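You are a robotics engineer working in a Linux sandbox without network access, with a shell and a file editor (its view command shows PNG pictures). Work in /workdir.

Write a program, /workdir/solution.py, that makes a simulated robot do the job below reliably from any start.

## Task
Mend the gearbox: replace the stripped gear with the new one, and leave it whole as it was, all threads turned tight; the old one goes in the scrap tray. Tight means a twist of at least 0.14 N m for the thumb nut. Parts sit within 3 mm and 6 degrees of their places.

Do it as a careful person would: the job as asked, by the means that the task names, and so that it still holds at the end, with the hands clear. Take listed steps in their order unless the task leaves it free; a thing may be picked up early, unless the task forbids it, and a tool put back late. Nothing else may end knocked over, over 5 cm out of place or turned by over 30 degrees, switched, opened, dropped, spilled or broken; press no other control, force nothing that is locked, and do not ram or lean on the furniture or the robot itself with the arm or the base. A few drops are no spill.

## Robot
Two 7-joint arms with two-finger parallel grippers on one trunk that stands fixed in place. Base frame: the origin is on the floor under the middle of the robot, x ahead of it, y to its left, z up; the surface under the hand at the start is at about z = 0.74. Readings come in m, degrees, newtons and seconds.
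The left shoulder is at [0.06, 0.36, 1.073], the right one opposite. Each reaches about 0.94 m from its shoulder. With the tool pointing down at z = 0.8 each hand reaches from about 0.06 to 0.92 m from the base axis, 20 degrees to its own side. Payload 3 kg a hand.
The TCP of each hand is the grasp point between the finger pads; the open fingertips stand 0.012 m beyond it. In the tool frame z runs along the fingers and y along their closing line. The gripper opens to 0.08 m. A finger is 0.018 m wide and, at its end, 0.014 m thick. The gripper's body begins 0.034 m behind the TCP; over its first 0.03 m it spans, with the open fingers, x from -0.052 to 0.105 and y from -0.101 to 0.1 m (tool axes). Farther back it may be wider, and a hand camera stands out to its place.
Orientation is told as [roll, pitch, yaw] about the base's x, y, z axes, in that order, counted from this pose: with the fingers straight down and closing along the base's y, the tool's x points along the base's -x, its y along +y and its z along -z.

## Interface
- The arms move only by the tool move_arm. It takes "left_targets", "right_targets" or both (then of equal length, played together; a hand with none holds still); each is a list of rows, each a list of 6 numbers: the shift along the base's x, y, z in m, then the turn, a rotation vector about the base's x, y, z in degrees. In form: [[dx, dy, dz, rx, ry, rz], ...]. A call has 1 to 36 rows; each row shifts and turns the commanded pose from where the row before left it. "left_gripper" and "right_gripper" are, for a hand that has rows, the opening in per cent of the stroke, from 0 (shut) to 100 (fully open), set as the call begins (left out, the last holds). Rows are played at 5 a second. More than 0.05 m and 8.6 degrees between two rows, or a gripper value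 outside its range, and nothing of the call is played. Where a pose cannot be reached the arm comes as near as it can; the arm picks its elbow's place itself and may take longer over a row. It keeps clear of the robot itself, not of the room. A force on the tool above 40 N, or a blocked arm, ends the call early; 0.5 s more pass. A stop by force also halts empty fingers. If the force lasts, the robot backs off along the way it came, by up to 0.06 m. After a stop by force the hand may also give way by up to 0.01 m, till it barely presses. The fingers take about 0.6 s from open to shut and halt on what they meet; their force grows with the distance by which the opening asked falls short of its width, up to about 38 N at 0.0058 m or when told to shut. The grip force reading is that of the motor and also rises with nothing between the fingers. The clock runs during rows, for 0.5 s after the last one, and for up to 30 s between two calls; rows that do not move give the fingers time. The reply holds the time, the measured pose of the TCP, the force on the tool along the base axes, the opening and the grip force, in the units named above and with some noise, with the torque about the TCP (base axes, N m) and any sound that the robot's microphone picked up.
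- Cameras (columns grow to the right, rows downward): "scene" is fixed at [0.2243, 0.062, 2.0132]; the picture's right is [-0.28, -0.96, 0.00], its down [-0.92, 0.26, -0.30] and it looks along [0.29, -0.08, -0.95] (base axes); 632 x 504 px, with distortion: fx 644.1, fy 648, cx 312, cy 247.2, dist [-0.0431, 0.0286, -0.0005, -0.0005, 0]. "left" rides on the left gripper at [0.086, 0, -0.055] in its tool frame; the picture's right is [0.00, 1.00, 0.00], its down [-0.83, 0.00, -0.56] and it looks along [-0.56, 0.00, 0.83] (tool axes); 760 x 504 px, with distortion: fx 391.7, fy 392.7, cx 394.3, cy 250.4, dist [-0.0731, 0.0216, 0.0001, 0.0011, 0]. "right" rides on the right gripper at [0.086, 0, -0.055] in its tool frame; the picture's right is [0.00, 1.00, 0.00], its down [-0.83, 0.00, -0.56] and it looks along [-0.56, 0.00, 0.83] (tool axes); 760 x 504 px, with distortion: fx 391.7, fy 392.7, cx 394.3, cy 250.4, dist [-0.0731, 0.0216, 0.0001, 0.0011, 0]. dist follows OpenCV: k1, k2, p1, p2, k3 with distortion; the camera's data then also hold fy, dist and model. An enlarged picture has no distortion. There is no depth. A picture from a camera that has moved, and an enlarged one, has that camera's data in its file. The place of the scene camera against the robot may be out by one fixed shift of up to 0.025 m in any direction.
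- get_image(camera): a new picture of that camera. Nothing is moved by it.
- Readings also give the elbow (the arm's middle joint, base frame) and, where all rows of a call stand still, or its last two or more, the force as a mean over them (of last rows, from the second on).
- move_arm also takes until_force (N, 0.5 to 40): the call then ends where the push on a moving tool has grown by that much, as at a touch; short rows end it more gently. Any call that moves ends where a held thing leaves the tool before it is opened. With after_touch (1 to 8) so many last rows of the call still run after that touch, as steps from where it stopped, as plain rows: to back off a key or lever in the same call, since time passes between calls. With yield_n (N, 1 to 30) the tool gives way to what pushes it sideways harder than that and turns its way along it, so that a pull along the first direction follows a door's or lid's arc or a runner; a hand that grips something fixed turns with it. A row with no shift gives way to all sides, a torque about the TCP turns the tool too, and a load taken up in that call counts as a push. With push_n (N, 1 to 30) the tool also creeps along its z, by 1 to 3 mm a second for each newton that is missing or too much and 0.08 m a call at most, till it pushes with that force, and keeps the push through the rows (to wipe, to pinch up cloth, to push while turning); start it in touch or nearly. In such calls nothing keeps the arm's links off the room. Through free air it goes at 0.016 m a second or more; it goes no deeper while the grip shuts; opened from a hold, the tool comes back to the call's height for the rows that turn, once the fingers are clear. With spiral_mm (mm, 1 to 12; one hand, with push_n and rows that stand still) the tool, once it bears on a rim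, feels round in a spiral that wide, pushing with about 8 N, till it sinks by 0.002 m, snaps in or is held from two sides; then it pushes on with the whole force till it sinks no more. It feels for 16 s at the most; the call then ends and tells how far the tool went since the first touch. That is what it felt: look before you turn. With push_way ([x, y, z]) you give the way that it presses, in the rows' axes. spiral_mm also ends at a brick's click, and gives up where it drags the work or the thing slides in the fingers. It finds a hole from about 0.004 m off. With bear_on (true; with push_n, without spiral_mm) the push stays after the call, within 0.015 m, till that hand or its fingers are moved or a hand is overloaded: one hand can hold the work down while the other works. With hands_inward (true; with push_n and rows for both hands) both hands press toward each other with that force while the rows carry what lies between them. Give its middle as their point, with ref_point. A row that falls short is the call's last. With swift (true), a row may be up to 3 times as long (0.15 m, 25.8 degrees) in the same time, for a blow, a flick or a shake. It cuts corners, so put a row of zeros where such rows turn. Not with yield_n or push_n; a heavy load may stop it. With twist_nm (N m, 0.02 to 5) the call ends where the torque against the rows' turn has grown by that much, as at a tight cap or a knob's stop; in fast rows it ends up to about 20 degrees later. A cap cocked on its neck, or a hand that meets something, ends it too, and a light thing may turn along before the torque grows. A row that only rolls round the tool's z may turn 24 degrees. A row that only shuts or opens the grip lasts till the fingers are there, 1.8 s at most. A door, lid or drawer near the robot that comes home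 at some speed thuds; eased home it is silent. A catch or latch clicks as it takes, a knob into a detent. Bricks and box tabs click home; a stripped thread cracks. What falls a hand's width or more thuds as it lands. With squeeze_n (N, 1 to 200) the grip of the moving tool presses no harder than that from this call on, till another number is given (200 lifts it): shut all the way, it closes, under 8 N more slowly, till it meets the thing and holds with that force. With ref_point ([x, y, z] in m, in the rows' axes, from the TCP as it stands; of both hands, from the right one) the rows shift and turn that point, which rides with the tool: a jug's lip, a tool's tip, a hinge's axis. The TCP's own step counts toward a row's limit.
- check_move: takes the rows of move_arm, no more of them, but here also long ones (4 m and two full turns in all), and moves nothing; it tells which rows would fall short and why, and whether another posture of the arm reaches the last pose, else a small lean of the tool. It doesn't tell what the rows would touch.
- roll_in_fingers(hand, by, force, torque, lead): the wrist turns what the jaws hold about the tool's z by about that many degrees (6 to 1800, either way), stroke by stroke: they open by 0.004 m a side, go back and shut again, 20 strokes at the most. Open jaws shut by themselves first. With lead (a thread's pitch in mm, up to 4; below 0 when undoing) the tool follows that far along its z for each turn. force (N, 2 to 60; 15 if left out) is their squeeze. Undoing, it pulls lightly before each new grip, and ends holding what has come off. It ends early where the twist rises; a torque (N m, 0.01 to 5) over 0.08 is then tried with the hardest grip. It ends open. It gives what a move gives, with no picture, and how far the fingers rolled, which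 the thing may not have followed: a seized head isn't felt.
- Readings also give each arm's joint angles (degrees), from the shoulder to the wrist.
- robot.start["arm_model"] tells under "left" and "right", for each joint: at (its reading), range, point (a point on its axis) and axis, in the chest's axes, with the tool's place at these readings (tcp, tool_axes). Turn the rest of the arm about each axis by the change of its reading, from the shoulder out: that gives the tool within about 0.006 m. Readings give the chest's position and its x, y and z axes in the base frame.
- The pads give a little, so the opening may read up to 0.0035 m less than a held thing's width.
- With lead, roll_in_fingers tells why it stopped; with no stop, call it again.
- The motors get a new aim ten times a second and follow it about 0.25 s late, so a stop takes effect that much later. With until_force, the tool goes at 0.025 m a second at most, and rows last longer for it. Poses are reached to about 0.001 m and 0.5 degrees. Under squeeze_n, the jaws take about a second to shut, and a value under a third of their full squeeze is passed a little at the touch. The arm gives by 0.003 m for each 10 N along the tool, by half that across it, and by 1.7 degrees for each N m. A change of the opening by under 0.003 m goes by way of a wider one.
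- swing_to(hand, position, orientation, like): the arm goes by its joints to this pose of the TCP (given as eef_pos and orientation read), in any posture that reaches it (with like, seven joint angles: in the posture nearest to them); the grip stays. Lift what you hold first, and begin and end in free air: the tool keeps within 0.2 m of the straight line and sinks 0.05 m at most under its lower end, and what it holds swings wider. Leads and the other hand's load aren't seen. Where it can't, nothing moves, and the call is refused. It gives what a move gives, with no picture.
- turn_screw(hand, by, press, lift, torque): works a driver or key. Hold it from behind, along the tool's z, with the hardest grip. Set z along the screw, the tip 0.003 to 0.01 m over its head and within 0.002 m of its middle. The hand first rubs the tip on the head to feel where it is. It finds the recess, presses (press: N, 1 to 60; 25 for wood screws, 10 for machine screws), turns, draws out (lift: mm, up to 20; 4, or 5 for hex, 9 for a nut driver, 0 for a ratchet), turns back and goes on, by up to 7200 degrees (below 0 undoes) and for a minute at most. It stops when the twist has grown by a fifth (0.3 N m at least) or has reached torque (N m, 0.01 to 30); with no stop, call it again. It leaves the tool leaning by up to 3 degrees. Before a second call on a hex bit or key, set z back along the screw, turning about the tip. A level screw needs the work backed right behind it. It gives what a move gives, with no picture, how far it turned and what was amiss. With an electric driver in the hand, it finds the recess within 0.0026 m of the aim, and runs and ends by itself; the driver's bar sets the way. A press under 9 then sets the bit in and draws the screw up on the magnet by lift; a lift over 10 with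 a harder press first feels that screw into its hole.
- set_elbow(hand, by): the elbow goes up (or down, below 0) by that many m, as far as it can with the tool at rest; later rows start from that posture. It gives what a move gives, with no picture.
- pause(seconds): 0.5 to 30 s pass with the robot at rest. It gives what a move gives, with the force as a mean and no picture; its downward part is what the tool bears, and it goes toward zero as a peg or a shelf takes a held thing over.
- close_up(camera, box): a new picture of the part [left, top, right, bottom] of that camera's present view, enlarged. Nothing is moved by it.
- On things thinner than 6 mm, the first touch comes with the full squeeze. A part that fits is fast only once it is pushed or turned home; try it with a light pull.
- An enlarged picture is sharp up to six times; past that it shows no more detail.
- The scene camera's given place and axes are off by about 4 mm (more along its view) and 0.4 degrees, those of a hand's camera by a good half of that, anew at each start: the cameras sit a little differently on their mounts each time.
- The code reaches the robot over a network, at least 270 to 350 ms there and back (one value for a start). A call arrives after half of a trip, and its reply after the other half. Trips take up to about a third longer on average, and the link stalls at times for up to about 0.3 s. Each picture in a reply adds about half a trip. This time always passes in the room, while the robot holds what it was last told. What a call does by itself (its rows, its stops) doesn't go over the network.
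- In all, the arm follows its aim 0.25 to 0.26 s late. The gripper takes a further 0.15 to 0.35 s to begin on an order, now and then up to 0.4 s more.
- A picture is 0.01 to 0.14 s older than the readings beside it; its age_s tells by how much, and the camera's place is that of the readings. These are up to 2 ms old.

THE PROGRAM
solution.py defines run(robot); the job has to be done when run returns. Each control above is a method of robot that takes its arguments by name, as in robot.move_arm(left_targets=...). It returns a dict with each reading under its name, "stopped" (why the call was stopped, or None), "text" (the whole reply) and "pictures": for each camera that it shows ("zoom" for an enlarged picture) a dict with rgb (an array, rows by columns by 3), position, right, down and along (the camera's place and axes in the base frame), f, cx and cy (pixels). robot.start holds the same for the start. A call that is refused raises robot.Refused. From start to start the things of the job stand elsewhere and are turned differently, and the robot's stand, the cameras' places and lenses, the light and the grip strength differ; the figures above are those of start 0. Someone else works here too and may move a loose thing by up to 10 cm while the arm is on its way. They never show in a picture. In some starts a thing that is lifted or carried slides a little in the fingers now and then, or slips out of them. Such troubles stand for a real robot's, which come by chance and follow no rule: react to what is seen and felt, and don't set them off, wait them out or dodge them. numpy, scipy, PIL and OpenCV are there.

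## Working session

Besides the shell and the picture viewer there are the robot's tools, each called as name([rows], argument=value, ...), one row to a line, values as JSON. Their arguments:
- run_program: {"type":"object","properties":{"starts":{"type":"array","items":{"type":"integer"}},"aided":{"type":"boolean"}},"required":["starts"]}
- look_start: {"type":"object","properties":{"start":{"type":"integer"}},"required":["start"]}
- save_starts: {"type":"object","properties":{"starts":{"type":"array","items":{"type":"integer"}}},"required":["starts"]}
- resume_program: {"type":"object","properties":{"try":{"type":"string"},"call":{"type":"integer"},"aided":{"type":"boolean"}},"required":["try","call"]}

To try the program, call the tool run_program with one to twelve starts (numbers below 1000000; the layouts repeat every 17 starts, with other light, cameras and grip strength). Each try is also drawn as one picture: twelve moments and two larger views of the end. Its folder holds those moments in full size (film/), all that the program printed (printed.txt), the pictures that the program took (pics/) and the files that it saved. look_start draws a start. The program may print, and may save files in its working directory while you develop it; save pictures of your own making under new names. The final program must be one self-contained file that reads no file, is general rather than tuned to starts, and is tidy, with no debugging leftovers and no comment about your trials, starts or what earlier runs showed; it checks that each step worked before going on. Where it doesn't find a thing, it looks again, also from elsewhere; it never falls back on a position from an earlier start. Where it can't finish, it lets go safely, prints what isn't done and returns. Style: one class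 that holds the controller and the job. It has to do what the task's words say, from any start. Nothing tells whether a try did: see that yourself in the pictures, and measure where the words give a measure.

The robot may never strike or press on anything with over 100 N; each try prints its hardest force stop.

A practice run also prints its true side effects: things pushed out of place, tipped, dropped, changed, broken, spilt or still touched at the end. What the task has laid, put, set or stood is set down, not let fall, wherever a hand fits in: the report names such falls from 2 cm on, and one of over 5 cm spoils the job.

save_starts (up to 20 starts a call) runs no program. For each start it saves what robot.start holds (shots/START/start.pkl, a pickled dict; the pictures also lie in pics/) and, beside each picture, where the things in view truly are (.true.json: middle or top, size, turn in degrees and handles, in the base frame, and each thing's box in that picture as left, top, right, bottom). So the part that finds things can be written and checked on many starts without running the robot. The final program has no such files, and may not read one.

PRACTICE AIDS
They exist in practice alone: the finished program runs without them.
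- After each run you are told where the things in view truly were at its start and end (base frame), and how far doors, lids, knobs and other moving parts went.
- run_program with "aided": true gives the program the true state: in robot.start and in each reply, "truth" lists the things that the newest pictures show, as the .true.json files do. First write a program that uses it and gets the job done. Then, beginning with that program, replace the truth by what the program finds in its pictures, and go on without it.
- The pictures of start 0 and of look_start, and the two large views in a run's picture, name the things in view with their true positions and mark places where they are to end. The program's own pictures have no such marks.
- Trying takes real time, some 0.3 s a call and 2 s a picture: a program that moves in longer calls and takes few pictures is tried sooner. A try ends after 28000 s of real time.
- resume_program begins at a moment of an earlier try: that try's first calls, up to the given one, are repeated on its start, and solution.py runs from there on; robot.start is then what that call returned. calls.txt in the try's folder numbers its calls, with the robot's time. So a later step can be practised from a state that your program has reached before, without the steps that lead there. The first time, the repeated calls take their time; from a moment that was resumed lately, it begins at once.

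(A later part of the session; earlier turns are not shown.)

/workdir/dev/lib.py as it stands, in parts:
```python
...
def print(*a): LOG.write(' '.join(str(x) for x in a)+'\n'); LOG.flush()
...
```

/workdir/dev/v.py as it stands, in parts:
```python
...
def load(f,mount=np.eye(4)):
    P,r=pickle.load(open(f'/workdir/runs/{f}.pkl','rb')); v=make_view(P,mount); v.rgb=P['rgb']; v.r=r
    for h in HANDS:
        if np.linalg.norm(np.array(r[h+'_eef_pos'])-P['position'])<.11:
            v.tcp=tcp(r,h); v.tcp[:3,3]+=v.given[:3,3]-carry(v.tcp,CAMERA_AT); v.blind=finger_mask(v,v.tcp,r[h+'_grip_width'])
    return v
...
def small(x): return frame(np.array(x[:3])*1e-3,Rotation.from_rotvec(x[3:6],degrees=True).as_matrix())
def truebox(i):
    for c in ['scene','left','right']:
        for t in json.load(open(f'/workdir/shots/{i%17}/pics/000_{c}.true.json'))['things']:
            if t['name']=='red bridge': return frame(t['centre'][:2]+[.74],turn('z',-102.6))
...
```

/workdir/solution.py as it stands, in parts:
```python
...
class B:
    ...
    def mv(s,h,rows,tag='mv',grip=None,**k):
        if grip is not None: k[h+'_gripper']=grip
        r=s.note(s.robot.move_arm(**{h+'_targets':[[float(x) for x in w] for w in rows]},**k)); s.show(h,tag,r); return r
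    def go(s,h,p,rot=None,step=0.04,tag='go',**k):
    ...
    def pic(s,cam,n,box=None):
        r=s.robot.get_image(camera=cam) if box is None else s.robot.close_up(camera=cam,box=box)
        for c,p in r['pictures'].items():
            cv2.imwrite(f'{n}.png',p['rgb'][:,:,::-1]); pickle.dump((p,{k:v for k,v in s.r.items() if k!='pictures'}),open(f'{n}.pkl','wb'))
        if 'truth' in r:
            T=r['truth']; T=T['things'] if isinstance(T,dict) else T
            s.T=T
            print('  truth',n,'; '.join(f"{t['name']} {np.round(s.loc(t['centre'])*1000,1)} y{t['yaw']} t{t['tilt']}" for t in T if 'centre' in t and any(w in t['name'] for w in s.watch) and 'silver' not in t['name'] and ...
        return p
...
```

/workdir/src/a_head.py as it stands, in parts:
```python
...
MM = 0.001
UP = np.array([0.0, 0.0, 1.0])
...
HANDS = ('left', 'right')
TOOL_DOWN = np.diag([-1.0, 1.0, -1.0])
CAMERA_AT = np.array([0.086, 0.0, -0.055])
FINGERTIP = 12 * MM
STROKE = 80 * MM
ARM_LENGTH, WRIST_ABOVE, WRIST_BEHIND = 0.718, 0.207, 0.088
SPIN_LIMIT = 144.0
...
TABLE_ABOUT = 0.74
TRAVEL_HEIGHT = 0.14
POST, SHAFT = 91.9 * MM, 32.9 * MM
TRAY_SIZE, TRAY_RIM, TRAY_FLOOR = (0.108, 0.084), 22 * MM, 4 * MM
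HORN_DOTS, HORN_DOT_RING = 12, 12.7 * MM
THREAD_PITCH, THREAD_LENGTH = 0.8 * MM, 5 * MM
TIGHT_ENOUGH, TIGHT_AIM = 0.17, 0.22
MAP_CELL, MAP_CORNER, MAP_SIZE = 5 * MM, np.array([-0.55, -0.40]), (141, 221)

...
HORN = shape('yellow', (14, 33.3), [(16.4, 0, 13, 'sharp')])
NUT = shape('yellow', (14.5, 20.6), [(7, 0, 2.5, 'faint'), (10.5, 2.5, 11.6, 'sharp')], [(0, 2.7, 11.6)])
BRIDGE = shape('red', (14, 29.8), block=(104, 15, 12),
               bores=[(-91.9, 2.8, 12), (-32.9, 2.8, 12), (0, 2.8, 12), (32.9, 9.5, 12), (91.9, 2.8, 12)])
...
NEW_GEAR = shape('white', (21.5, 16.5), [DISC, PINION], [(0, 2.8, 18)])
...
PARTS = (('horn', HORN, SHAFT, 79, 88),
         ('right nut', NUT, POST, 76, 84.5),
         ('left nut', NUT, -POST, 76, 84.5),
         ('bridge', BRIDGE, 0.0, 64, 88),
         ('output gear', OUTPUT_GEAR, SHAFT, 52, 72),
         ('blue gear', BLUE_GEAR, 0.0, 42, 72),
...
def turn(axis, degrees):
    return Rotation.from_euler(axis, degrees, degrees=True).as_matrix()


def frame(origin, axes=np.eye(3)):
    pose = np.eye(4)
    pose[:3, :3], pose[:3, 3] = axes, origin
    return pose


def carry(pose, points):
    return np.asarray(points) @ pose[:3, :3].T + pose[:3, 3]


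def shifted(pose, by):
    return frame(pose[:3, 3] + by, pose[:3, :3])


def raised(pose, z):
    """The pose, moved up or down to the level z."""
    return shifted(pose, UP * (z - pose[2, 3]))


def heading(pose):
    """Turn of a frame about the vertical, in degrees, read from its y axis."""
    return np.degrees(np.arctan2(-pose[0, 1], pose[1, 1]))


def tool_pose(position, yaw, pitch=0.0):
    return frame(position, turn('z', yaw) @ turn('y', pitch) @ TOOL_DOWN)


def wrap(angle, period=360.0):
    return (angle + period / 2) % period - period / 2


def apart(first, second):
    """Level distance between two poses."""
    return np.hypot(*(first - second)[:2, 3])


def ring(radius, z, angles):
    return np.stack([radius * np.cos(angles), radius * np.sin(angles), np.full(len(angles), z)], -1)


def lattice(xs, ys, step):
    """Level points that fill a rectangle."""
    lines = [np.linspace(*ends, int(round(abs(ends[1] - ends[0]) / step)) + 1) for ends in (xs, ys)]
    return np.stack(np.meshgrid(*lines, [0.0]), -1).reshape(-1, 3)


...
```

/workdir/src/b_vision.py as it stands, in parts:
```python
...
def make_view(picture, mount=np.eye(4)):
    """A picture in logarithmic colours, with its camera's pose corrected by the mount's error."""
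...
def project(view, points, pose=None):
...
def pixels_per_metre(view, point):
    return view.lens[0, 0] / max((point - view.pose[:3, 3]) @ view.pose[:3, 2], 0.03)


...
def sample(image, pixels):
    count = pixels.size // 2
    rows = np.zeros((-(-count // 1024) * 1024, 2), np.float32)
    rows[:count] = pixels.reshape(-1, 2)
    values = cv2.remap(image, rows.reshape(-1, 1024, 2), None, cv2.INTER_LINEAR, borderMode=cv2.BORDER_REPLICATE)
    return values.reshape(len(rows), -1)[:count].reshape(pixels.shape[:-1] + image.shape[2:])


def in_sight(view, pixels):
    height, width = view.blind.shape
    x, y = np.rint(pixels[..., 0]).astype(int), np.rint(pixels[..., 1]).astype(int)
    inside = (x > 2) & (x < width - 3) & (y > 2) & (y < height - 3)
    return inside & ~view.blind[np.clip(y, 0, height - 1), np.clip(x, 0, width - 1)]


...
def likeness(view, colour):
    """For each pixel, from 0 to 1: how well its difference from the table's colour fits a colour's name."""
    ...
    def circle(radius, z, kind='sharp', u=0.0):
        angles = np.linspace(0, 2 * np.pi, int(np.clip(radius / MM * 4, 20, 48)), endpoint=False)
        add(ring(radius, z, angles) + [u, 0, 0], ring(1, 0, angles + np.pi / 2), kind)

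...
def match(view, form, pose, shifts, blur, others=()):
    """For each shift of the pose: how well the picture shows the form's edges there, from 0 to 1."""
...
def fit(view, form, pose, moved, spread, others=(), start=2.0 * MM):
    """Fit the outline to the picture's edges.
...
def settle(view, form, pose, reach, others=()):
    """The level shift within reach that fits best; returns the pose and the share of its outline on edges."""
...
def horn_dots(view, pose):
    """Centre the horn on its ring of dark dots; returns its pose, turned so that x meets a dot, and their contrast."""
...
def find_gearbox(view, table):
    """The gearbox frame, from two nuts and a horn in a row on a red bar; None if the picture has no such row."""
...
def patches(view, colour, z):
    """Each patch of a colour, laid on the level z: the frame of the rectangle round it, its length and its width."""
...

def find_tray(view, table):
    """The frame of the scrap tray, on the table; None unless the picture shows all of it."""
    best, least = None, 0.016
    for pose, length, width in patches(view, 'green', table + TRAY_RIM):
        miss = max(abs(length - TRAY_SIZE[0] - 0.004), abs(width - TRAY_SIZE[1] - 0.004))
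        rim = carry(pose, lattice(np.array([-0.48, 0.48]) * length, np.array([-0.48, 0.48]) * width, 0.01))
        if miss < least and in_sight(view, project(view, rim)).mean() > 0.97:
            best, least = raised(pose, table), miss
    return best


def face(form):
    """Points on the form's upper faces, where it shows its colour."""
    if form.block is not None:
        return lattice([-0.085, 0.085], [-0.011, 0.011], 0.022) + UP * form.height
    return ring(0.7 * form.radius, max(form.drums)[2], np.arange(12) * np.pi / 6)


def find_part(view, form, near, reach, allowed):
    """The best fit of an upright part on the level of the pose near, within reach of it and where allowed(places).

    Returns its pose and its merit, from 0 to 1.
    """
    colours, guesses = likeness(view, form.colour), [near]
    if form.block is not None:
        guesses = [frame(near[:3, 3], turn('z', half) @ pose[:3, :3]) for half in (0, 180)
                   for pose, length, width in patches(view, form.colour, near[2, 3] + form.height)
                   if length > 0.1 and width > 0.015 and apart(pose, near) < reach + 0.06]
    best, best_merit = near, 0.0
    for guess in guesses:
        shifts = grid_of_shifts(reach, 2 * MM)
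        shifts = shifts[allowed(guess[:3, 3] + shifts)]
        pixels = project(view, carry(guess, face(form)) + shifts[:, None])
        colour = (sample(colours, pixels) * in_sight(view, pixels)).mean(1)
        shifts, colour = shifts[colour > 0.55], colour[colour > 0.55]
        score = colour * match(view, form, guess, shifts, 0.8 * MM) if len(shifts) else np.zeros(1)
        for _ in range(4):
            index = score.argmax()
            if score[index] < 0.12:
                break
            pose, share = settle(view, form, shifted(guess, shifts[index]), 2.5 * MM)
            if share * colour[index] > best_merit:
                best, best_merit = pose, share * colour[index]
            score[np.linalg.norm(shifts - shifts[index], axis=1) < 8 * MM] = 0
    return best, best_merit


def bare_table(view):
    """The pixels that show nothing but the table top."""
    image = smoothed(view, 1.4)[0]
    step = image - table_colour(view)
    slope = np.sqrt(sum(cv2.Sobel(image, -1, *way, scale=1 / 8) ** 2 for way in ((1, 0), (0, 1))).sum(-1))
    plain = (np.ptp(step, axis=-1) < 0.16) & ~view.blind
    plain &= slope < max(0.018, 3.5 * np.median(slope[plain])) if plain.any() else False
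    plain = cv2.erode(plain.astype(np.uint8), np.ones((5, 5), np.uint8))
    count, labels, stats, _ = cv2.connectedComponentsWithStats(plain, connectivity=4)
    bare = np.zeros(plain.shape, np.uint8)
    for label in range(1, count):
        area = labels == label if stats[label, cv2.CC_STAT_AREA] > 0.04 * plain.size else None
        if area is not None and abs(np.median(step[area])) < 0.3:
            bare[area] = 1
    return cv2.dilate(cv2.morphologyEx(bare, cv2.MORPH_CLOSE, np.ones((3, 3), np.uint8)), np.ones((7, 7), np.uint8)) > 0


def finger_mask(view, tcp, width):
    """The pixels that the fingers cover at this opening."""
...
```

View /workdir/pics/m.png

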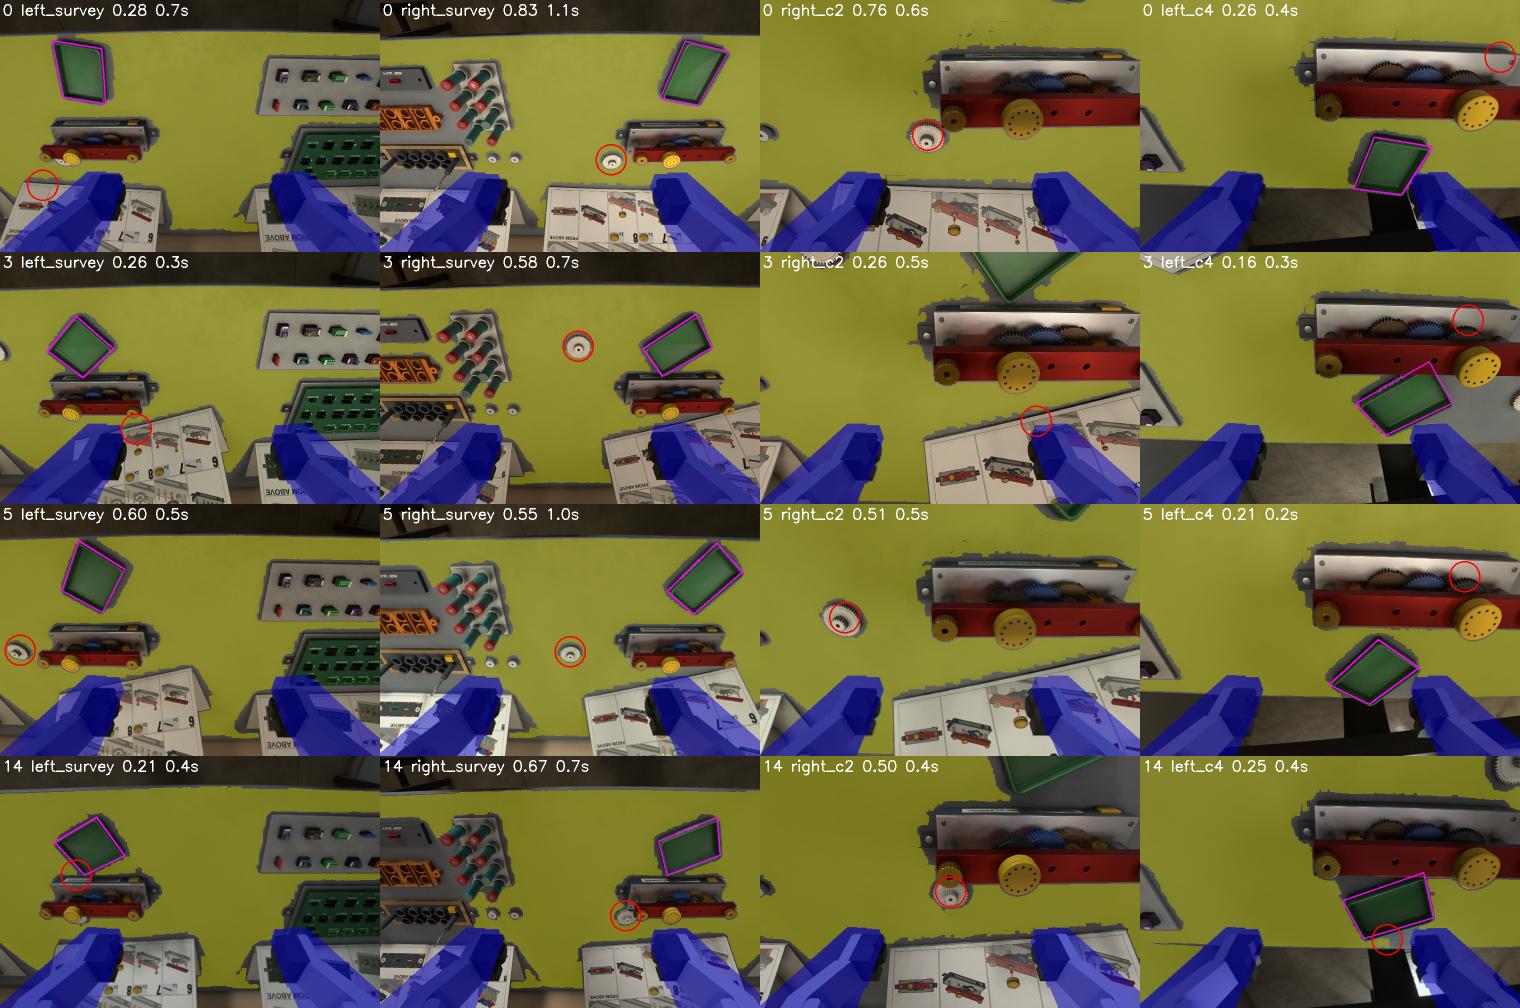

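```bash
cd /workdir; python - <<'E'
exec(open('/workdir/dev/v.py').read())
r=pickle.load(open('shots/3/start.pkl','rb')); print([k for k in r]); m=r['arm_model']['left']; print(type(m), list(m) if isinstance(m,dict) else len(m)); print(str(m)[:900])
v=load('012_start4/right_c1',small([-1.75,.9,-.5,-.1,.17,.1])); box=truebox(4)
P=lattice([-.16,.16],[-.07,.07],.00025)
im=[]
for z in (.031,.0):
    px=project(v,carry(box,P+UP*z)); a=sample(v.rgb.astype(np.float32),px).reshape(561,1281,3)[::-1,:,::-1].astype(np.uint8).copy()
    for u in range(-150,151,10): cv2.line(a,(640+u*4,0),(640+u*4,12 if u%50 else 30),(0,255,255),1); 
    for w in range(-70,71,10): cv2.line(a,(0,280-w*4),(12 if w%50 else 30,280-w*4),(0,255,255),1)
    im.append(a)
cv2.imwrite('pics/m.png',np.vstack(im))
E
```

```text
['stopped', 'text', 'time_s', 'left_eef_pos', 'left_orientation', 'left_contact_force', 'left_torque', 'left_grip_width', 'left_grip_force', 'left_joint angles', 'left_elbow', 'right_eef_pos', 'right_orientation', 'right_contact_force', 'right_torque', 'right_grip_width', 'right_grip_force', 'right_joint angles', 'right_elbow', 'chest position', 'chest axes', 'pictures', 'arm_model']
<class 'dict'> ['at', 'range', 'point', 'axis', 'slides', 'tcp', 'tool_axes']
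{'at': [3.09, -7.13, 3.38, 128.52, 0.49, 58.6, 6.21], 'range': [[-164.0, 164.0], [-99.0, 99.0], [-164.0, 164.0], [6.0, 174.0], [-164.0, 164.0], [-33.0, 179.0], [-209.0, 119.0]], 'point': [[0.06, 0.36, 0.0], [0.06, 0.36, 0.0], [0.0209, 0.3621, 0.3136], [0.1022, 0.3528, 0.3238], [0.4707, 0.3122, 0.1941], [0.4707, 0.3122, 0.1941], [0.5582, 0.3027, 0.0871]], 'axis': [[0.0, 0.0, -1.0], [0.054, 0.9985, 0.0], [0.1239, -0.0067, -0.9923], [0.1123, 0.9937, 0.0073], [-0.8485, 0.092, 0.5211], [0.1079, 0.9942, 0.0], [0.0001, 0.0, 1.0]], 'slides': [False, False, False, False, False, False, False], 'tcp': [0.5582, 0.3027, -0.0129], 'tool_axes': [[-1.0, -0.0004, 0.0001], [-0.0004, 1.0, 0.0], [-0.0001, 0.0, -1.0]]}
```

View /workdir/pics/m.png

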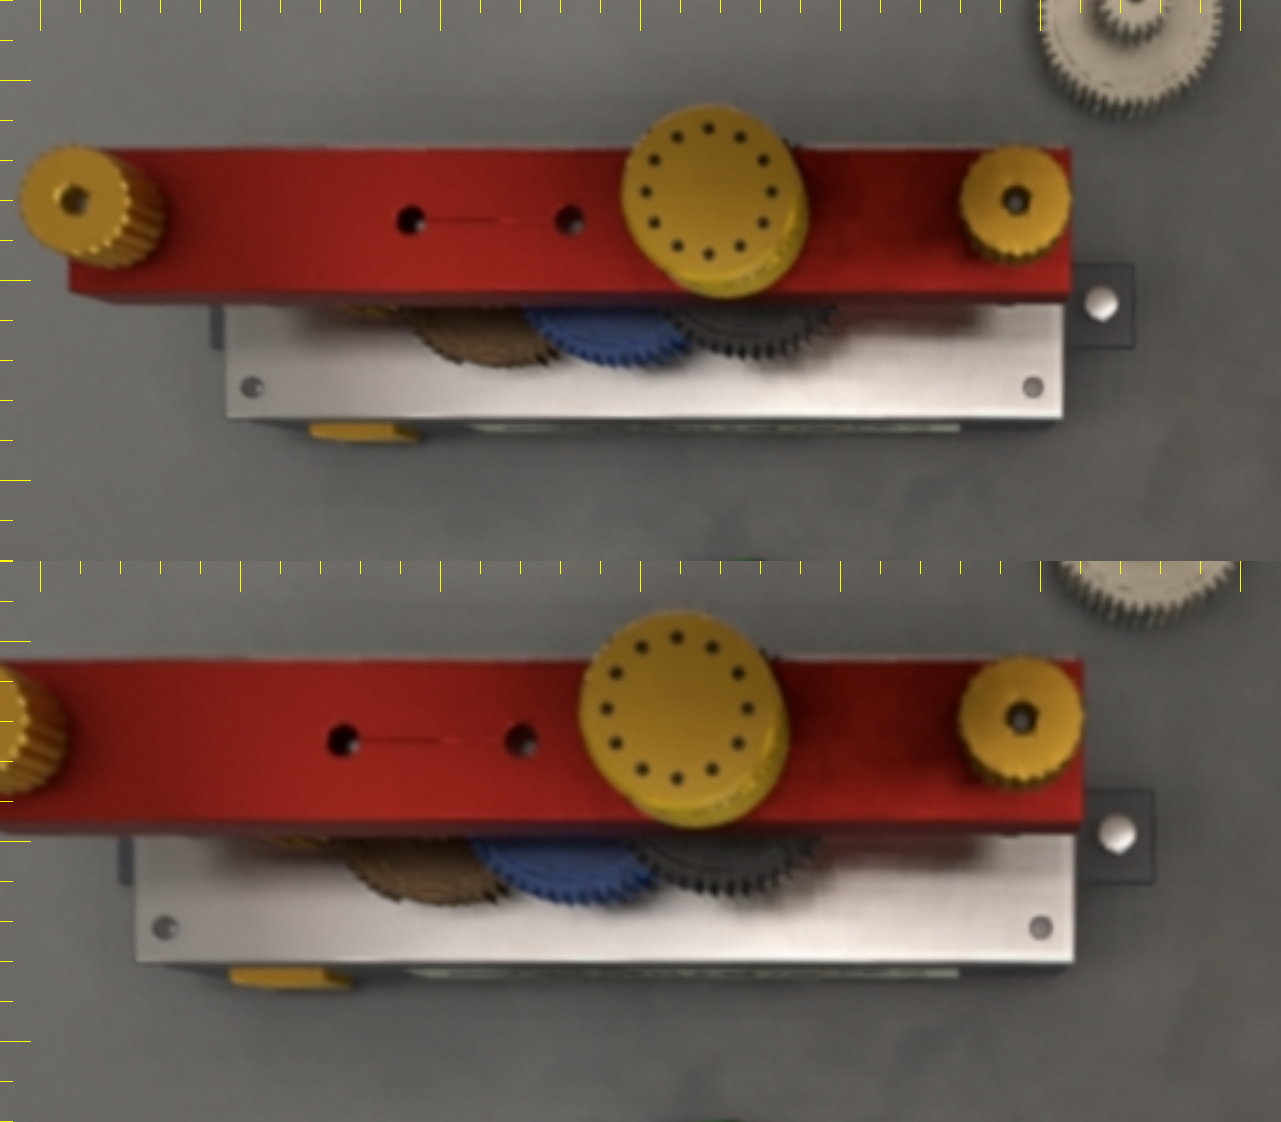

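```bash
cd /workdir; python - <<'E'
s=open('/workdir/src/b_vision.py').read()
i=s.index("def find_tray"); j=s.index("def face")
s=s[:i]+'''def find_tray(view, table):
    """The frame of the scrap tray, on the table; None unless the picture shows all of it."""
    for pose, length, width in patches(view, 'green', table + TRAY_RIM / 2):
        ray = pose[:3, 3] - view.pose[:3, 3]
        walls = TRAY_RIM * np.abs(ray @ pose[:3, :2]) / -ray[2]
        rim = carry(pose, lattice(np.array([-0.48, 0.48]) * length, np.array([-0.48, 0.48]) * width, 0.01))
        if np.abs([length, width] - walls - TRAY_SIZE).max() < 0.012 and in_sight(view, project(view, rim)).mean() > 0.97:
            return raised(pose, table)
    return None


'''+s[j:]
s=s.replace("def find_part(view, form, near, reach, allowed):","def find_part(view, form, near, reach, allowed=None):")
s=s.replace("        shifts = shifts[allowed(guess[:3, 3] + shifts)]\n","        shifts = shifts[allowed(guess[:3, 3] + shifts)] if allowed else shifts\n        if not len(shifts):\n            continue\n")
s+='''

def landmarks(view, box):
    """The tops of the horn and the nuts that the picture shows near their seats.

    Each is (view, point in the gearbox frame, pixel, pixels per metre, the horn's turn or None).
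    """
    for _, form, u, seat, _ in PARTS[:3]:
        pose = box @ frame([u, 0, seat * MM])
        if not in_sight(view, project(view, carry(pose, ring(form.radius, form.height, np.arange(8))))).all():
            continue
        pose, merit = find_part(view, form, pose, 14 * MM)
        pose, contrast = horn_dots(view, pose) if form is HORN else (pose, 1.0)
        if merit > FOUND and contrast > 0.1:
            yield (view, [u, 0, seat * MM + form.height], project(view, carry(pose, UP * form.height)),
                   pixels_per_metre(view, pose[:3, 3]), heading(pose) if form is HORN else None)


def adjust(marks, box):
    """The camera's error on its mount and the gearbox frame that best explain the landmarks, and each one's miss."""
    spread = np.array([2 * MM, 2 * MM, 4 * MM, 0.005, 0.005, 0.005, 0.02, 0.02, 0.01, 3.0])

    def unpack(x):
        x = x * spread
        return (frame(x[:3], Rotation.from_rotvec(x[3:6]).as_matrix()),
                frame(box[:3, 3] + x[6:9], turn('z', x[9]) @ box[:3, :3]))

    def misses(x):
        mount, moved = unpack(x)
        return np.array([project(view, carry(moved, point), view.given @ mount) - pixel for view, point, pixel, _, _ in marks])

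    scales = np.array([mark[3] for mark in marks])[:, None]
    x = least_squares(lambda x: np.r_[(misses(x) / np.hypot(0.3, 0.1 * MM * scales)).ravel(), x],
                      np.zeros(len(spread)), loss='soft_l1', f_scale=2).x
    return (*unpack(x), np.linalg.norm(misses(x) / scales, axis=1))


def hand_underside(opening):
    """Points of the hand's underside in the tool frame, with a margin all round: fingers, body and camera."""
    half = opening / 2
    fingers = lattice([-0.012, 0.012], [half - 0.002, half + 0.018], 0.008) + UP * FINGERTIP
    shanks = lattice([-0.014, 0.014], [half + 0.018, half + 0.036], 0.009) - UP * 0.010
    return np.vstack([fingers, fingers * [1, -1, 1], shanks, shanks * [1, -1, 1],
                      lattice([-0.056, 0.056], [-0.108, 0.108], 0.012) - UP * 0.034,
                      lattice([0.068, 0.116], [-0.036, 0.036], 0.012) - UP * 0.040])
'''
open('/workdir/src/b_vision.py','w').write(s)
s=open('/workdir/src/a_head.py').read()
s=s.replace("MAP_CELL,","FOUND = 0.4\nMAP_CELL,")
open('/workdir/src/a_head.py','w').write(s)
E
cat > src/c_job.py <<'E'


class Mender:
    """Drives the two arms, one at a time, and does the job with them.

    A step that goes wrong raises RuntimeError; bring() then makes things safe, looks again and retries.
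    """

    def __init__(self, robot):
        self.robot, self.reply, self.hand = robot, robot.start, 'right'
        self.offsets = {hand: np.zeros(3) for hand in HANDS}
        self.mounts = {hand: np.eye(4) for hand in HANDS}
        self.boxes, self.tray, self.horn_turn = {}, None, 0.0
        self.map_frame = self.cells = self.ground = self.bare = None
        self.held = self.grasp = None
        self.parts = [Record(name=name, form=form, seat=frame([u, 0, seat * MM]), tip=tip * MM,
                             pose=None, place='table' if form is NEW_GEAR else 'seat')
                      for name, form, u, seat, tip in PARTS]

    # ------------------------------------------------------------ readings

    def ask(self, control, **arguments):
        self.reply = getattr(self.robot, control)(**arguments)
        return self.reply

    def read(self, name):
        return np.array(self.reply[f'{self.hand}_{name}'])

    @property
    def box(self):
        """The gearbox frame as the working hand's camera has measured it."""
        return self.boxes[self.hand]

    @property
    def table(self):
        return self.box[2, 3]

    @property
    def side(self):
        return 1 if self.hand == 'right' else -1

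    def tcp(self):
        """The tool's pose, brought into agreement with the place of its camera."""
        axes = Rotation.from_euler('xyz', self.read('orientation'), degrees=True).as_matrix() @ TOOL_DOWN
        return frame(self.read('eef_pos') + self.offsets[self.hand], axes)

    def look(self):
        view = make_view(self.ask('get_image', camera=self.hand)['pictures'][self.hand], self.mounts[self.hand])
        self.offsets[self.hand] += view.given[:3, 3] - carry(self.tcp(), CAMERA_AT)
        view.blind = finger_mask(view, self.tcp(), self.read('grip_width'))
        dev_look(self, view)  #DEV
        return view

    def twist(self):
        """The mean torque about the vertical with which the work resists the tool."""
        torques = [self.read('torque')[2]]
        for _ in range(3):
            self.ask('pause', seconds=0.5)
            torques.append(self.read('torque')[2])
        log('twist', torques)  #DEV
        return np.mean(torques)

    # ------------------------------------------------------------ what the arms can reach

    def shoulder(self, hand):
        return np.array(self.reply['chest position']) + self.robot.start['arm_model'][hand]['point'][0]

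    def spare_reach(self, hand, places):
        """How much farther out than these places the hand could be, pointing down."""
        offset = np.asarray(places) - self.shoulder(hand)
        limit = np.sqrt(np.maximum(ARM_LENGTH ** 2 - (offset[..., 2] + WRIST_ABOVE) ** 2, 0)) + WRIST_BEHIND
        return limit - np.hypot(offset[..., 0], offset[..., 1])

    def bearing(self, places):
        offset = np.asarray(places) - self.shoulder(self.hand)
        return np.degrees(np.arctan2(offset[..., 1], offset[..., 0]))

    def drawn_in(self, pose):
        """The pose, drawn toward the shoulder as far as it takes to reach it with ease."""
        short = max(0.02 - self.spare_reach(self.hand, pose[:3, 3]), 0)
        return shifted(pose, -short * turn('z', self.bearing(pose[:3, 3]))[:, 0])

    def spin(self, places=None, yaw=None):
        """The wrist's turn from the middle of its range, anticlockwise from above: now, or at places with a yaw."""
        model, now = self.robot.start['arm_model'][self.hand], self.tcp()
        spin = np.sign(model['axis'][-1][2]) * (self.read('joint angles')[-1] - np.mean(model['range'][-1]))
        if places is None:
            return spin
        return wrap(spin + yaw - heading(now) - self.bearing(places) + self.bearing(now[:3, 3]))

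    def best_hand(self, *places):
        """The hand with most reach to spare at all these places, and how much."""
        spare = {hand: self.spare_reach(hand, places).min() for hand in HANDS}
        hand = max(HANDS, key=lambda hand: min(spare[hand], 0.06) + 0.02 * (hand == self.hand and spare[hand] > 0.02))
        return hand, spare[hand]

    # ------------------------------------------------------------ moves

    def move(self, rows, opening=None, **options):
        """Play rows with the working hand; returns why they were stopped, or None."""
        if opening is not None:
            options[f'{self.hand}_gripper'] = float(np.clip(100 * opening / STROKE, 0, 100))
        for first in range(0, len(rows), 36):
            self.ask('move_arm', **{f'{self.hand}_targets': np.array(rows[first:first + 36], float).tolist()}, **options)
            if self.held and self.read('grip_width') < self.held.form.width - 4 * MM:
                part, self.held = self.held, None
                part.pose, part.place = self.tcp() @ self.grasp, 'lost'
                raise RuntimeError(f'the {part.name} slipped out of the fingers')
            if self.reply['stopped']:
                return self.reply['stopped']
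        return None

    def rows_to(self, goals, step):
        """Rows through these poses, with the wrist turning the way round that its range allows."""
        rows, start, spin = [], self.tcp(), self.spin()
        for goal in goals:
            goal_spin = self.spin(goal[:3, 3], heading(goal))
            yaw = goal_spin - spin + self.bearing(goal[:3, 3]) - self.bearing(start[:3, 3])
            lean = Rotation.from_matrix(turn('z', -yaw) @ goal[:3, :3] @ start[:3, :3].T).as_rotvec(degrees=True)
            shift = goal[:3, 3] - start[:3, 3]
            count = int(max(np.linalg.norm(shift) / step, np.hypot(yaw, np.linalg.norm(lean)) / 8.2)) + 1
            turns = [Rotation.from_euler('z', yaw * share, degrees=True) * Rotation.from_rotvec(lean * share, degrees=True)
                     for share in np.linspace(0, 1, count + 1)]
            rows += [[*shift / count, *(after * before.inv()).as_rotvec(degrees=True)] for before, after in zip(turns, turns[1:])]
            start, spin = goal, goal_spin
        return rows

    def go(self, *goals, opening=None, step=0.035):
        stopped = self.move(self.rows_to(goals, step), opening)
        miss = np.linalg.norm((self.tcp() - goals[-1])[:3, 3])
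        if stopped or miss > 0.02:
            raise RuntimeError(f'the {self.hand} hand did not arrive ({stopped or "out of reach"})')

    def steady(self, goal, within=0.3 * MM):
        """Correct the last millimetres."""
        for _ in range(4):
            now = self.tcp()
            if np.linalg.norm((now - goal)[:3, 3]) < within and abs(wrap(heading(now) - heading(goal))) < 0.25:
                break
            self.go(goal)
        log('steady', (self.tcp() - goal)[:3, 3] * 1e3, _)  #DEV

    def travel(self, goal, opening=None):
        """Up, across and down to the goal."""
        now = self.tcp()
        level = self.table + TRAVEL_HEIGHT
        if apart(now, goal) < 0.04 and min(now[2, 3], goal[2, 3]) > level - 0.01 or (
                apart(now, goal) < 5 * MM and abs(wrap(heading(now) - heading(goal))) < 5):
            return self.go(goal, opening=opening)
        if now[2, 3] < level - 0.01:
            self.go(raised(now, level))
        return self.go(*([raised(goal, level)] if goal[2, 3] < level else []), goal, opening=opening)

    def feel(self, z, force, step=3 * MM):
        """Go straight up or down to the level z; returns whether that force stopped the hand."""
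        rise = z - self.tcp()[2, 3]
        count = int(abs(rise) / step) + 1
        return bool(self.move([[0, 0, rise / count, 0, 0, 0]] * count, until_force=force))

    def roll(self, angle, lead=0.0, **options):
        """Turn about the vertical, rising by lead with each turn; returns why it was stopped, or None."""
        count = int(abs(angle) / 23.5) + 1
        return self.move([[0, 0, lead * angle / 360 / count, 0, 0, angle / count]] * count, **options)

    def rest(self):
        """Take the working hand out of the way."""
        goal = tool_pose(self.shoulder(self.hand) + [0.42, -0.06 * self.side, -0.05], 0.0)
        if apart(self.tcp(), goal) > 0.02:
            self.travel(goal) if self.hand in self.boxes else self.go(goal)

    def use(self, hand):
        if hand != self.hand:
            self.rest()
            self.hand = hand

    # ------------------------------------------------------------ the survey

    def spot_gearbox(self):
        """A first, rough gearbox frame: from the pictures of the start, else from new ones."""
        for camera in ('scene', *HANDS):
            box = find_gearbox(make_view(self.robot.start['pictures'][camera]), TABLE_ABOUT)
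            if box is not None:
                return box
        for hand in HANDS:
            self.hand = hand
            self.rest()
        box = find_gearbox(self.overview(), TABLE_ABOUT)
        for hand in HANDS:
            self.hand = hand
            for ahead, inward in ((0.40, 0.20), (0.52, 0.28), (0.45, -0.05)):
                if box is None:
                    self.go(tool_pose(self.shoulder(hand) + [ahead, inward * self.side, 0.0], 0.0))
                    box = find_gearbox(self.look(), TABLE_ABOUT)
            self.rest()
        if box is None:
            raise RuntimeError('the gearbox is nowhere to be seen')
        return box

    def overview(self):
        return make_view(self.ask('get_image', camera='scene')['pictures']['scene'])

    def look_from(self, u, v, z, yaw, pitch=0.0):
        """A picture from a pose given in the gearbox frame; at yaw 0 the camera is on the robot's side."""
        self.travel(self.drawn_in(tool_pose(carry(self.box, [u, v, z]), heading(self.box) + 90 + yaw, pitch)), STROKE)
        return self.look()

    def calibrate(self):
        """Measure the gearbox, and how the working hand's camera sits, from all round; returns the pictures."""
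        side = self.side
        views = [self.look_from(0.22 * side, -0.19, 0.31, 0)]
        box = find_gearbox(views[0], self.table)
        self.boxes[self.hand] = self.box if box is None else box
        stations = [(0.06, -0.06, 0.16, 0, -22), (0.085, -0.005, 0.17, 0, 0), (0.085, 0.0, 0.15, 90, 0),
                    (0.085, -0.005, 0.17, 179, 0)]
        for _ in range(3):
            views += [self.look_from(u * side, v, z, yaw * side, pitch) for u, v, z, yaw, pitch in stations]
            marks = [mark for view in views for mark in landmarks(view, self.box)]
            if len(marks) >= 6:
                self.mounts[self.hand], self.boxes[self.hand], misses = adjust(marks, self.box)
                log('calibrated', self.hand, self.mounts[self.hand][:3, 3] * 1e3, self.box[:3, 3] * 1e3, heading(self.box), misses * 1e3)  #DEV
                for view in views:
                    view.pose = view.given @ self.mounts[self.hand]
                good = [mark for mark, miss in zip(marks, misses) if miss < 0.7 * MM]
                phases = [np.exp(1j * np.radians(HORN_DOTS * mark[4])) for mark in good if mark[4] is not None]
                if len(good) >= 8 and len({id(mark[0]) for mark in good}) >= 4 and phases:
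                    self.horn_turn = np.degrees(np.angle(sum(phases))) / HORN_DOTS
                    return views
            stations = [(u - 0.02, v + 0.005, z + 0.015, yaw, pitch) for u, v, z, yaw, pitch in stations]
        raise RuntimeError(f'the {self.hand} camera could not measure the gearbox')

    def survey(self):
        """Measure the gearbox, find the tray and the new gear, and map the free table."""
        box = self.spot_gearbox()
        self.boxes = dict.fromkeys(HANDS, box)
        views = []
        for hand in HANDS:
            self.use(hand)
            views += self.calibrate()
            self.boxes.update({other: self.box for other in HANDS[HANDS.index(hand):]})
        for part in self.parts[:-1]:
            part.pose = self.box @ part.seat
        self.draw_map(views)
        gear, best = self.parts[-1], FOUND
        for extra in ((), (0.2, 0.0, 0.3, 90), (0.0, -0.1, 0.3, 0), (0.1, 0.03, 0.3, 179)):
            views = [self.look_from(*extra)] if extra else views
            for view in views:
                if self.tray is None:
                    self.tray = find_tray(view, self.table)
                if best < 0.55:
                    pose, merit = find_part(view, NEW_GEAR, self.box, 0.36, self.open_table(gear))
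                    if merit > best:
                        gear.pose, best = pose, merit
            if self.tray is not None and gear.pose is not None:
                self.clear_on_map(self.within(self.tray, 0.075, 0.063) | self.within(gear.pose, 0.05))
                dev_map(self, 'survey')  #DEV
                return
        raise RuntimeError('the scrap tray or the new gear is nowhere to be seen')

    # ------------------------------------------------------------ the map of the table

    def draw_map(self, views):
        rows, columns = np.indices(MAP_SIZE)
        local = np.stack([columns, rows, 0 * rows], -1) * MAP_CELL + [*MAP_CORNER, 0]
        self.map_frame, self.cells = self.box, carry(self.box, local)
        self.bare = np.zeros(MAP_SIZE, bool)
        for view in views:
            pixels = project(view, self.cells)
            seen = in_sight(view, pixels) & (sample(bare_table(view).astype(np.float32), pixels) > 0.5)
            from_front = view.pose[:3, 2] @ self.box[:3, 1] > 0.3
            self.bare |= seen & (from_front | (local[..., 1] > -0.08))
        self.clear_on_map(self.within(self.box, 0.14, 0.055))

    def clear_on_map(self, cells):
        """Count these cells as table, and guess the height of all that is left: beyond the front edge, none."""
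        self.bare |= cells
        top = np.zeros(MAP_SIZE, np.uint8)
        cv2.fillConvexPoly(top, cv2.convexHull(np.argwhere(self.bare)[:, ::-1].astype(np.int32)), 1)
        in_front = (np.cumsum(top, axis=0) == 0) & top.any(axis=0)
        fringe = cv2.dilate(in_front.astype(np.uint8), np.ones((5, 1), np.uint8)) > 0
        depth = cv2.distanceTransform((~self.bare & ~fringe).astype(np.uint8), cv2.DIST_L2, 3) * MAP_CELL
        self.ground = np.minimum(0.03 + 2 * depth, 0.12) * (depth > 1.2 * MAP_CELL)

    def within(self, pose, length, width=None):
        """The cells in a rectangle of this half length and half width, or in a circle."""
        local = np.abs(carry(np.linalg.inv(pose), self.cells))
        if width is None:
            return np.hypot(local[..., 0], local[..., 1]) < length
        return (local[..., 0] < length) & (local[..., 1] < width)

    def on_map(self, grid, places):
        index = np.rint((carry(np.linalg.inv(self.map_frame), places)[..., :2] - MAP_CORNER) / MAP_CELL).astype(int)
        return grid[np.clip(index[..., 1], 0, MAP_SIZE[0] - 1), np.clip(index[..., 0], 0, MAP_SIZE[1] - 1)]

    def relief(self, without):
        """The height of all that stands on the table, but for one part."""
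        things = [(self.within(self.box, 0.132, 0.014), 0.008), (self.within(self.box, 0.108, 0.040), 0.032),
                  (self.within(self.box, 0.040, 0.007), 0.072)]
        things += [(self.within(self.box @ frame([u, 0, 0]), 0.009), 0.085) for u in (-POST, POST)]
        if self.tray is not None:
            things.append((self.within(self.tray, 0.057, 0.045), TRAY_RIM))
        for part in self.parts:
            if part is not without and part.pose is not None and part.place != 'lost':
                size = part.form.block[:2] + 2 * MM if part.form is BRIDGE else [part.form.radius + 2 * MM]
                things.append((self.within(part.pose, *size), part.pose[2, 3] + part.form.height - self.table))
        return np.max([self.ground] + [cells * height for cells, height in things], axis=0)

    def crowding(self, heights, places, yaw, opening):
        """For a TCP at each place: how far the hand would cut into things, summed over its underside."""
        points = places[:, None] + carry(tool_pose([0, 0, 0], yaw), hand_underside(opening))
        heights = self.on_map(heights, points)
        return (np.maximum(heights + 6 * MM - (points[..., 2] - self.table), 0) * (heights > 0)).sum(1)

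    def open_table(self, part):
        """A test of places: could the part stand there, on the table and not where another thing is known to be?"""
        table = cv2.morphologyEx(self.bare.astype(np.uint8), cv2.MORPH_CLOSE, np.ones((27, 27), np.uint8)) > 0
        table &= ~self.within(self.box, 0.11, 0.04)
        for other in self.parts:
            if other is not part and other.place == 'table' and other.form is part.form:
                table &= ~self.within(other.pose, 0.015)
        return lambda places: self.on_map(table, places)

    def best_yaw(self, part, place, yaws=None):
        """The hand's yaw that leaves most room round a part at this place."""
        yaws = heading(self.box) + np.arange(0, 360, 10.0) if yaws is None else np.array(yaws)
        heights, spins = self.relief(part), np.abs(self.spin(place, yaws))
        costs = [self.crowding(heights, place[None], yaw, self.opening_for(part))[0] for yaw in yaws]
        return yaws[np.argmin(costs + spins * 1e-5 + 100 * (spins > SPIN_LIMIT - 10))]

    def free_spot(self, part, hands):
        """A tool pose to lay the held part down at, with room all round and in reach of these hands."""
        heights, form = self.relief(part), part.form
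        room = cv2.distanceTransform((self.bare & (heights == 0)).astype(np.uint8), cv2.DIST_L2, 5) * MAP_CELL
        spine = lattice([-0.09, 0.09], [0, 0], 0.015) if form is BRIDGE else np.zeros((1, 3))
        places = self.cells[::2, ::2][room[::2, ::2] > form.radius + 0.012] + UP * form.grip
        places = places[np.min([self.spare_reach(hand, places) for hand in hands], axis=0) > 0.03]
        places = places[np.abs(carry(np.linalg.inv(self.box), places)[:, 0]) < 0.36]
        best, least = None, 10.0
        for yaw in heading(self.box) + np.arange(0, 360, 30.0):
            laid = tool_pose([0, 0, 0], yaw) @ self.grasp
            if not len(places) or form is BRIDGE and abs(wrap(heading(laid) - heading(self.box))) > 65:
                continue
            gap = self.on_map(room, places[:, None] + carry(laid, spine)).min(1) - form.radius
            spins = np.abs(self.spin(places, yaw))
            costs = (np.linalg.norm(places - carry(self.box, part.seat[:3, 3]), axis=1) + spins * 3e-4
                     + 12 * np.maximum(0.04 - gap, 0) + 100 * ((gap < 0.012) | (spins > SPIN_LIMIT - 20)))
            order = np.argsort(costs)[:400]
            costs = costs[order] + 50 * self.crowding(heights, places[order], yaw, self.opening_for(part))
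            if costs.min() < least:
                best, least = tool_pose(places[order[costs.argmin()]], yaw), costs.min()
        if best is None:
            raise RuntimeError(f'there is no room on the table for the {part.name}')
        log('spot', part.name, carry(np.linalg.inv(self.box), best[:3, 3]) * 1e3, heading(best), least)  #DEV
        return best

    # ------------------------------------------------------------ finding loose things again

    def look_at(self, place, yaw, height=TRAVEL_HEIGHT):
        """A picture with this place near its middle."""
        pose = raised(tool_pose(place, yaw), self.table + height)
        self.travel(self.drawn_in(pose @ frame([0.025 + 0.4 * (height - TRAVEL_HEIGHT), 0, 0])), None if self.held else STROKE)
        return self.look()

    def viewpoints(self, place, yaw):
        """Pictures of a place: from close by, then from higher up and from other sides."""
        yield self.look_at(place, yaw)
        middle = yaw - self.spin(place, yaw)
        for height, by in ((0.24, 0), (0.24, 100), (0.24, -100)):
            yield self.look_at(place, middle + by, height)

    def locate(self, part):
        """Find a part on the table anew."""
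        near = frame([*part.pose[:2, 3], self.table], turn('z', heading(part.pose)))
        place = near[:3, 3] + UP * part.form.grip
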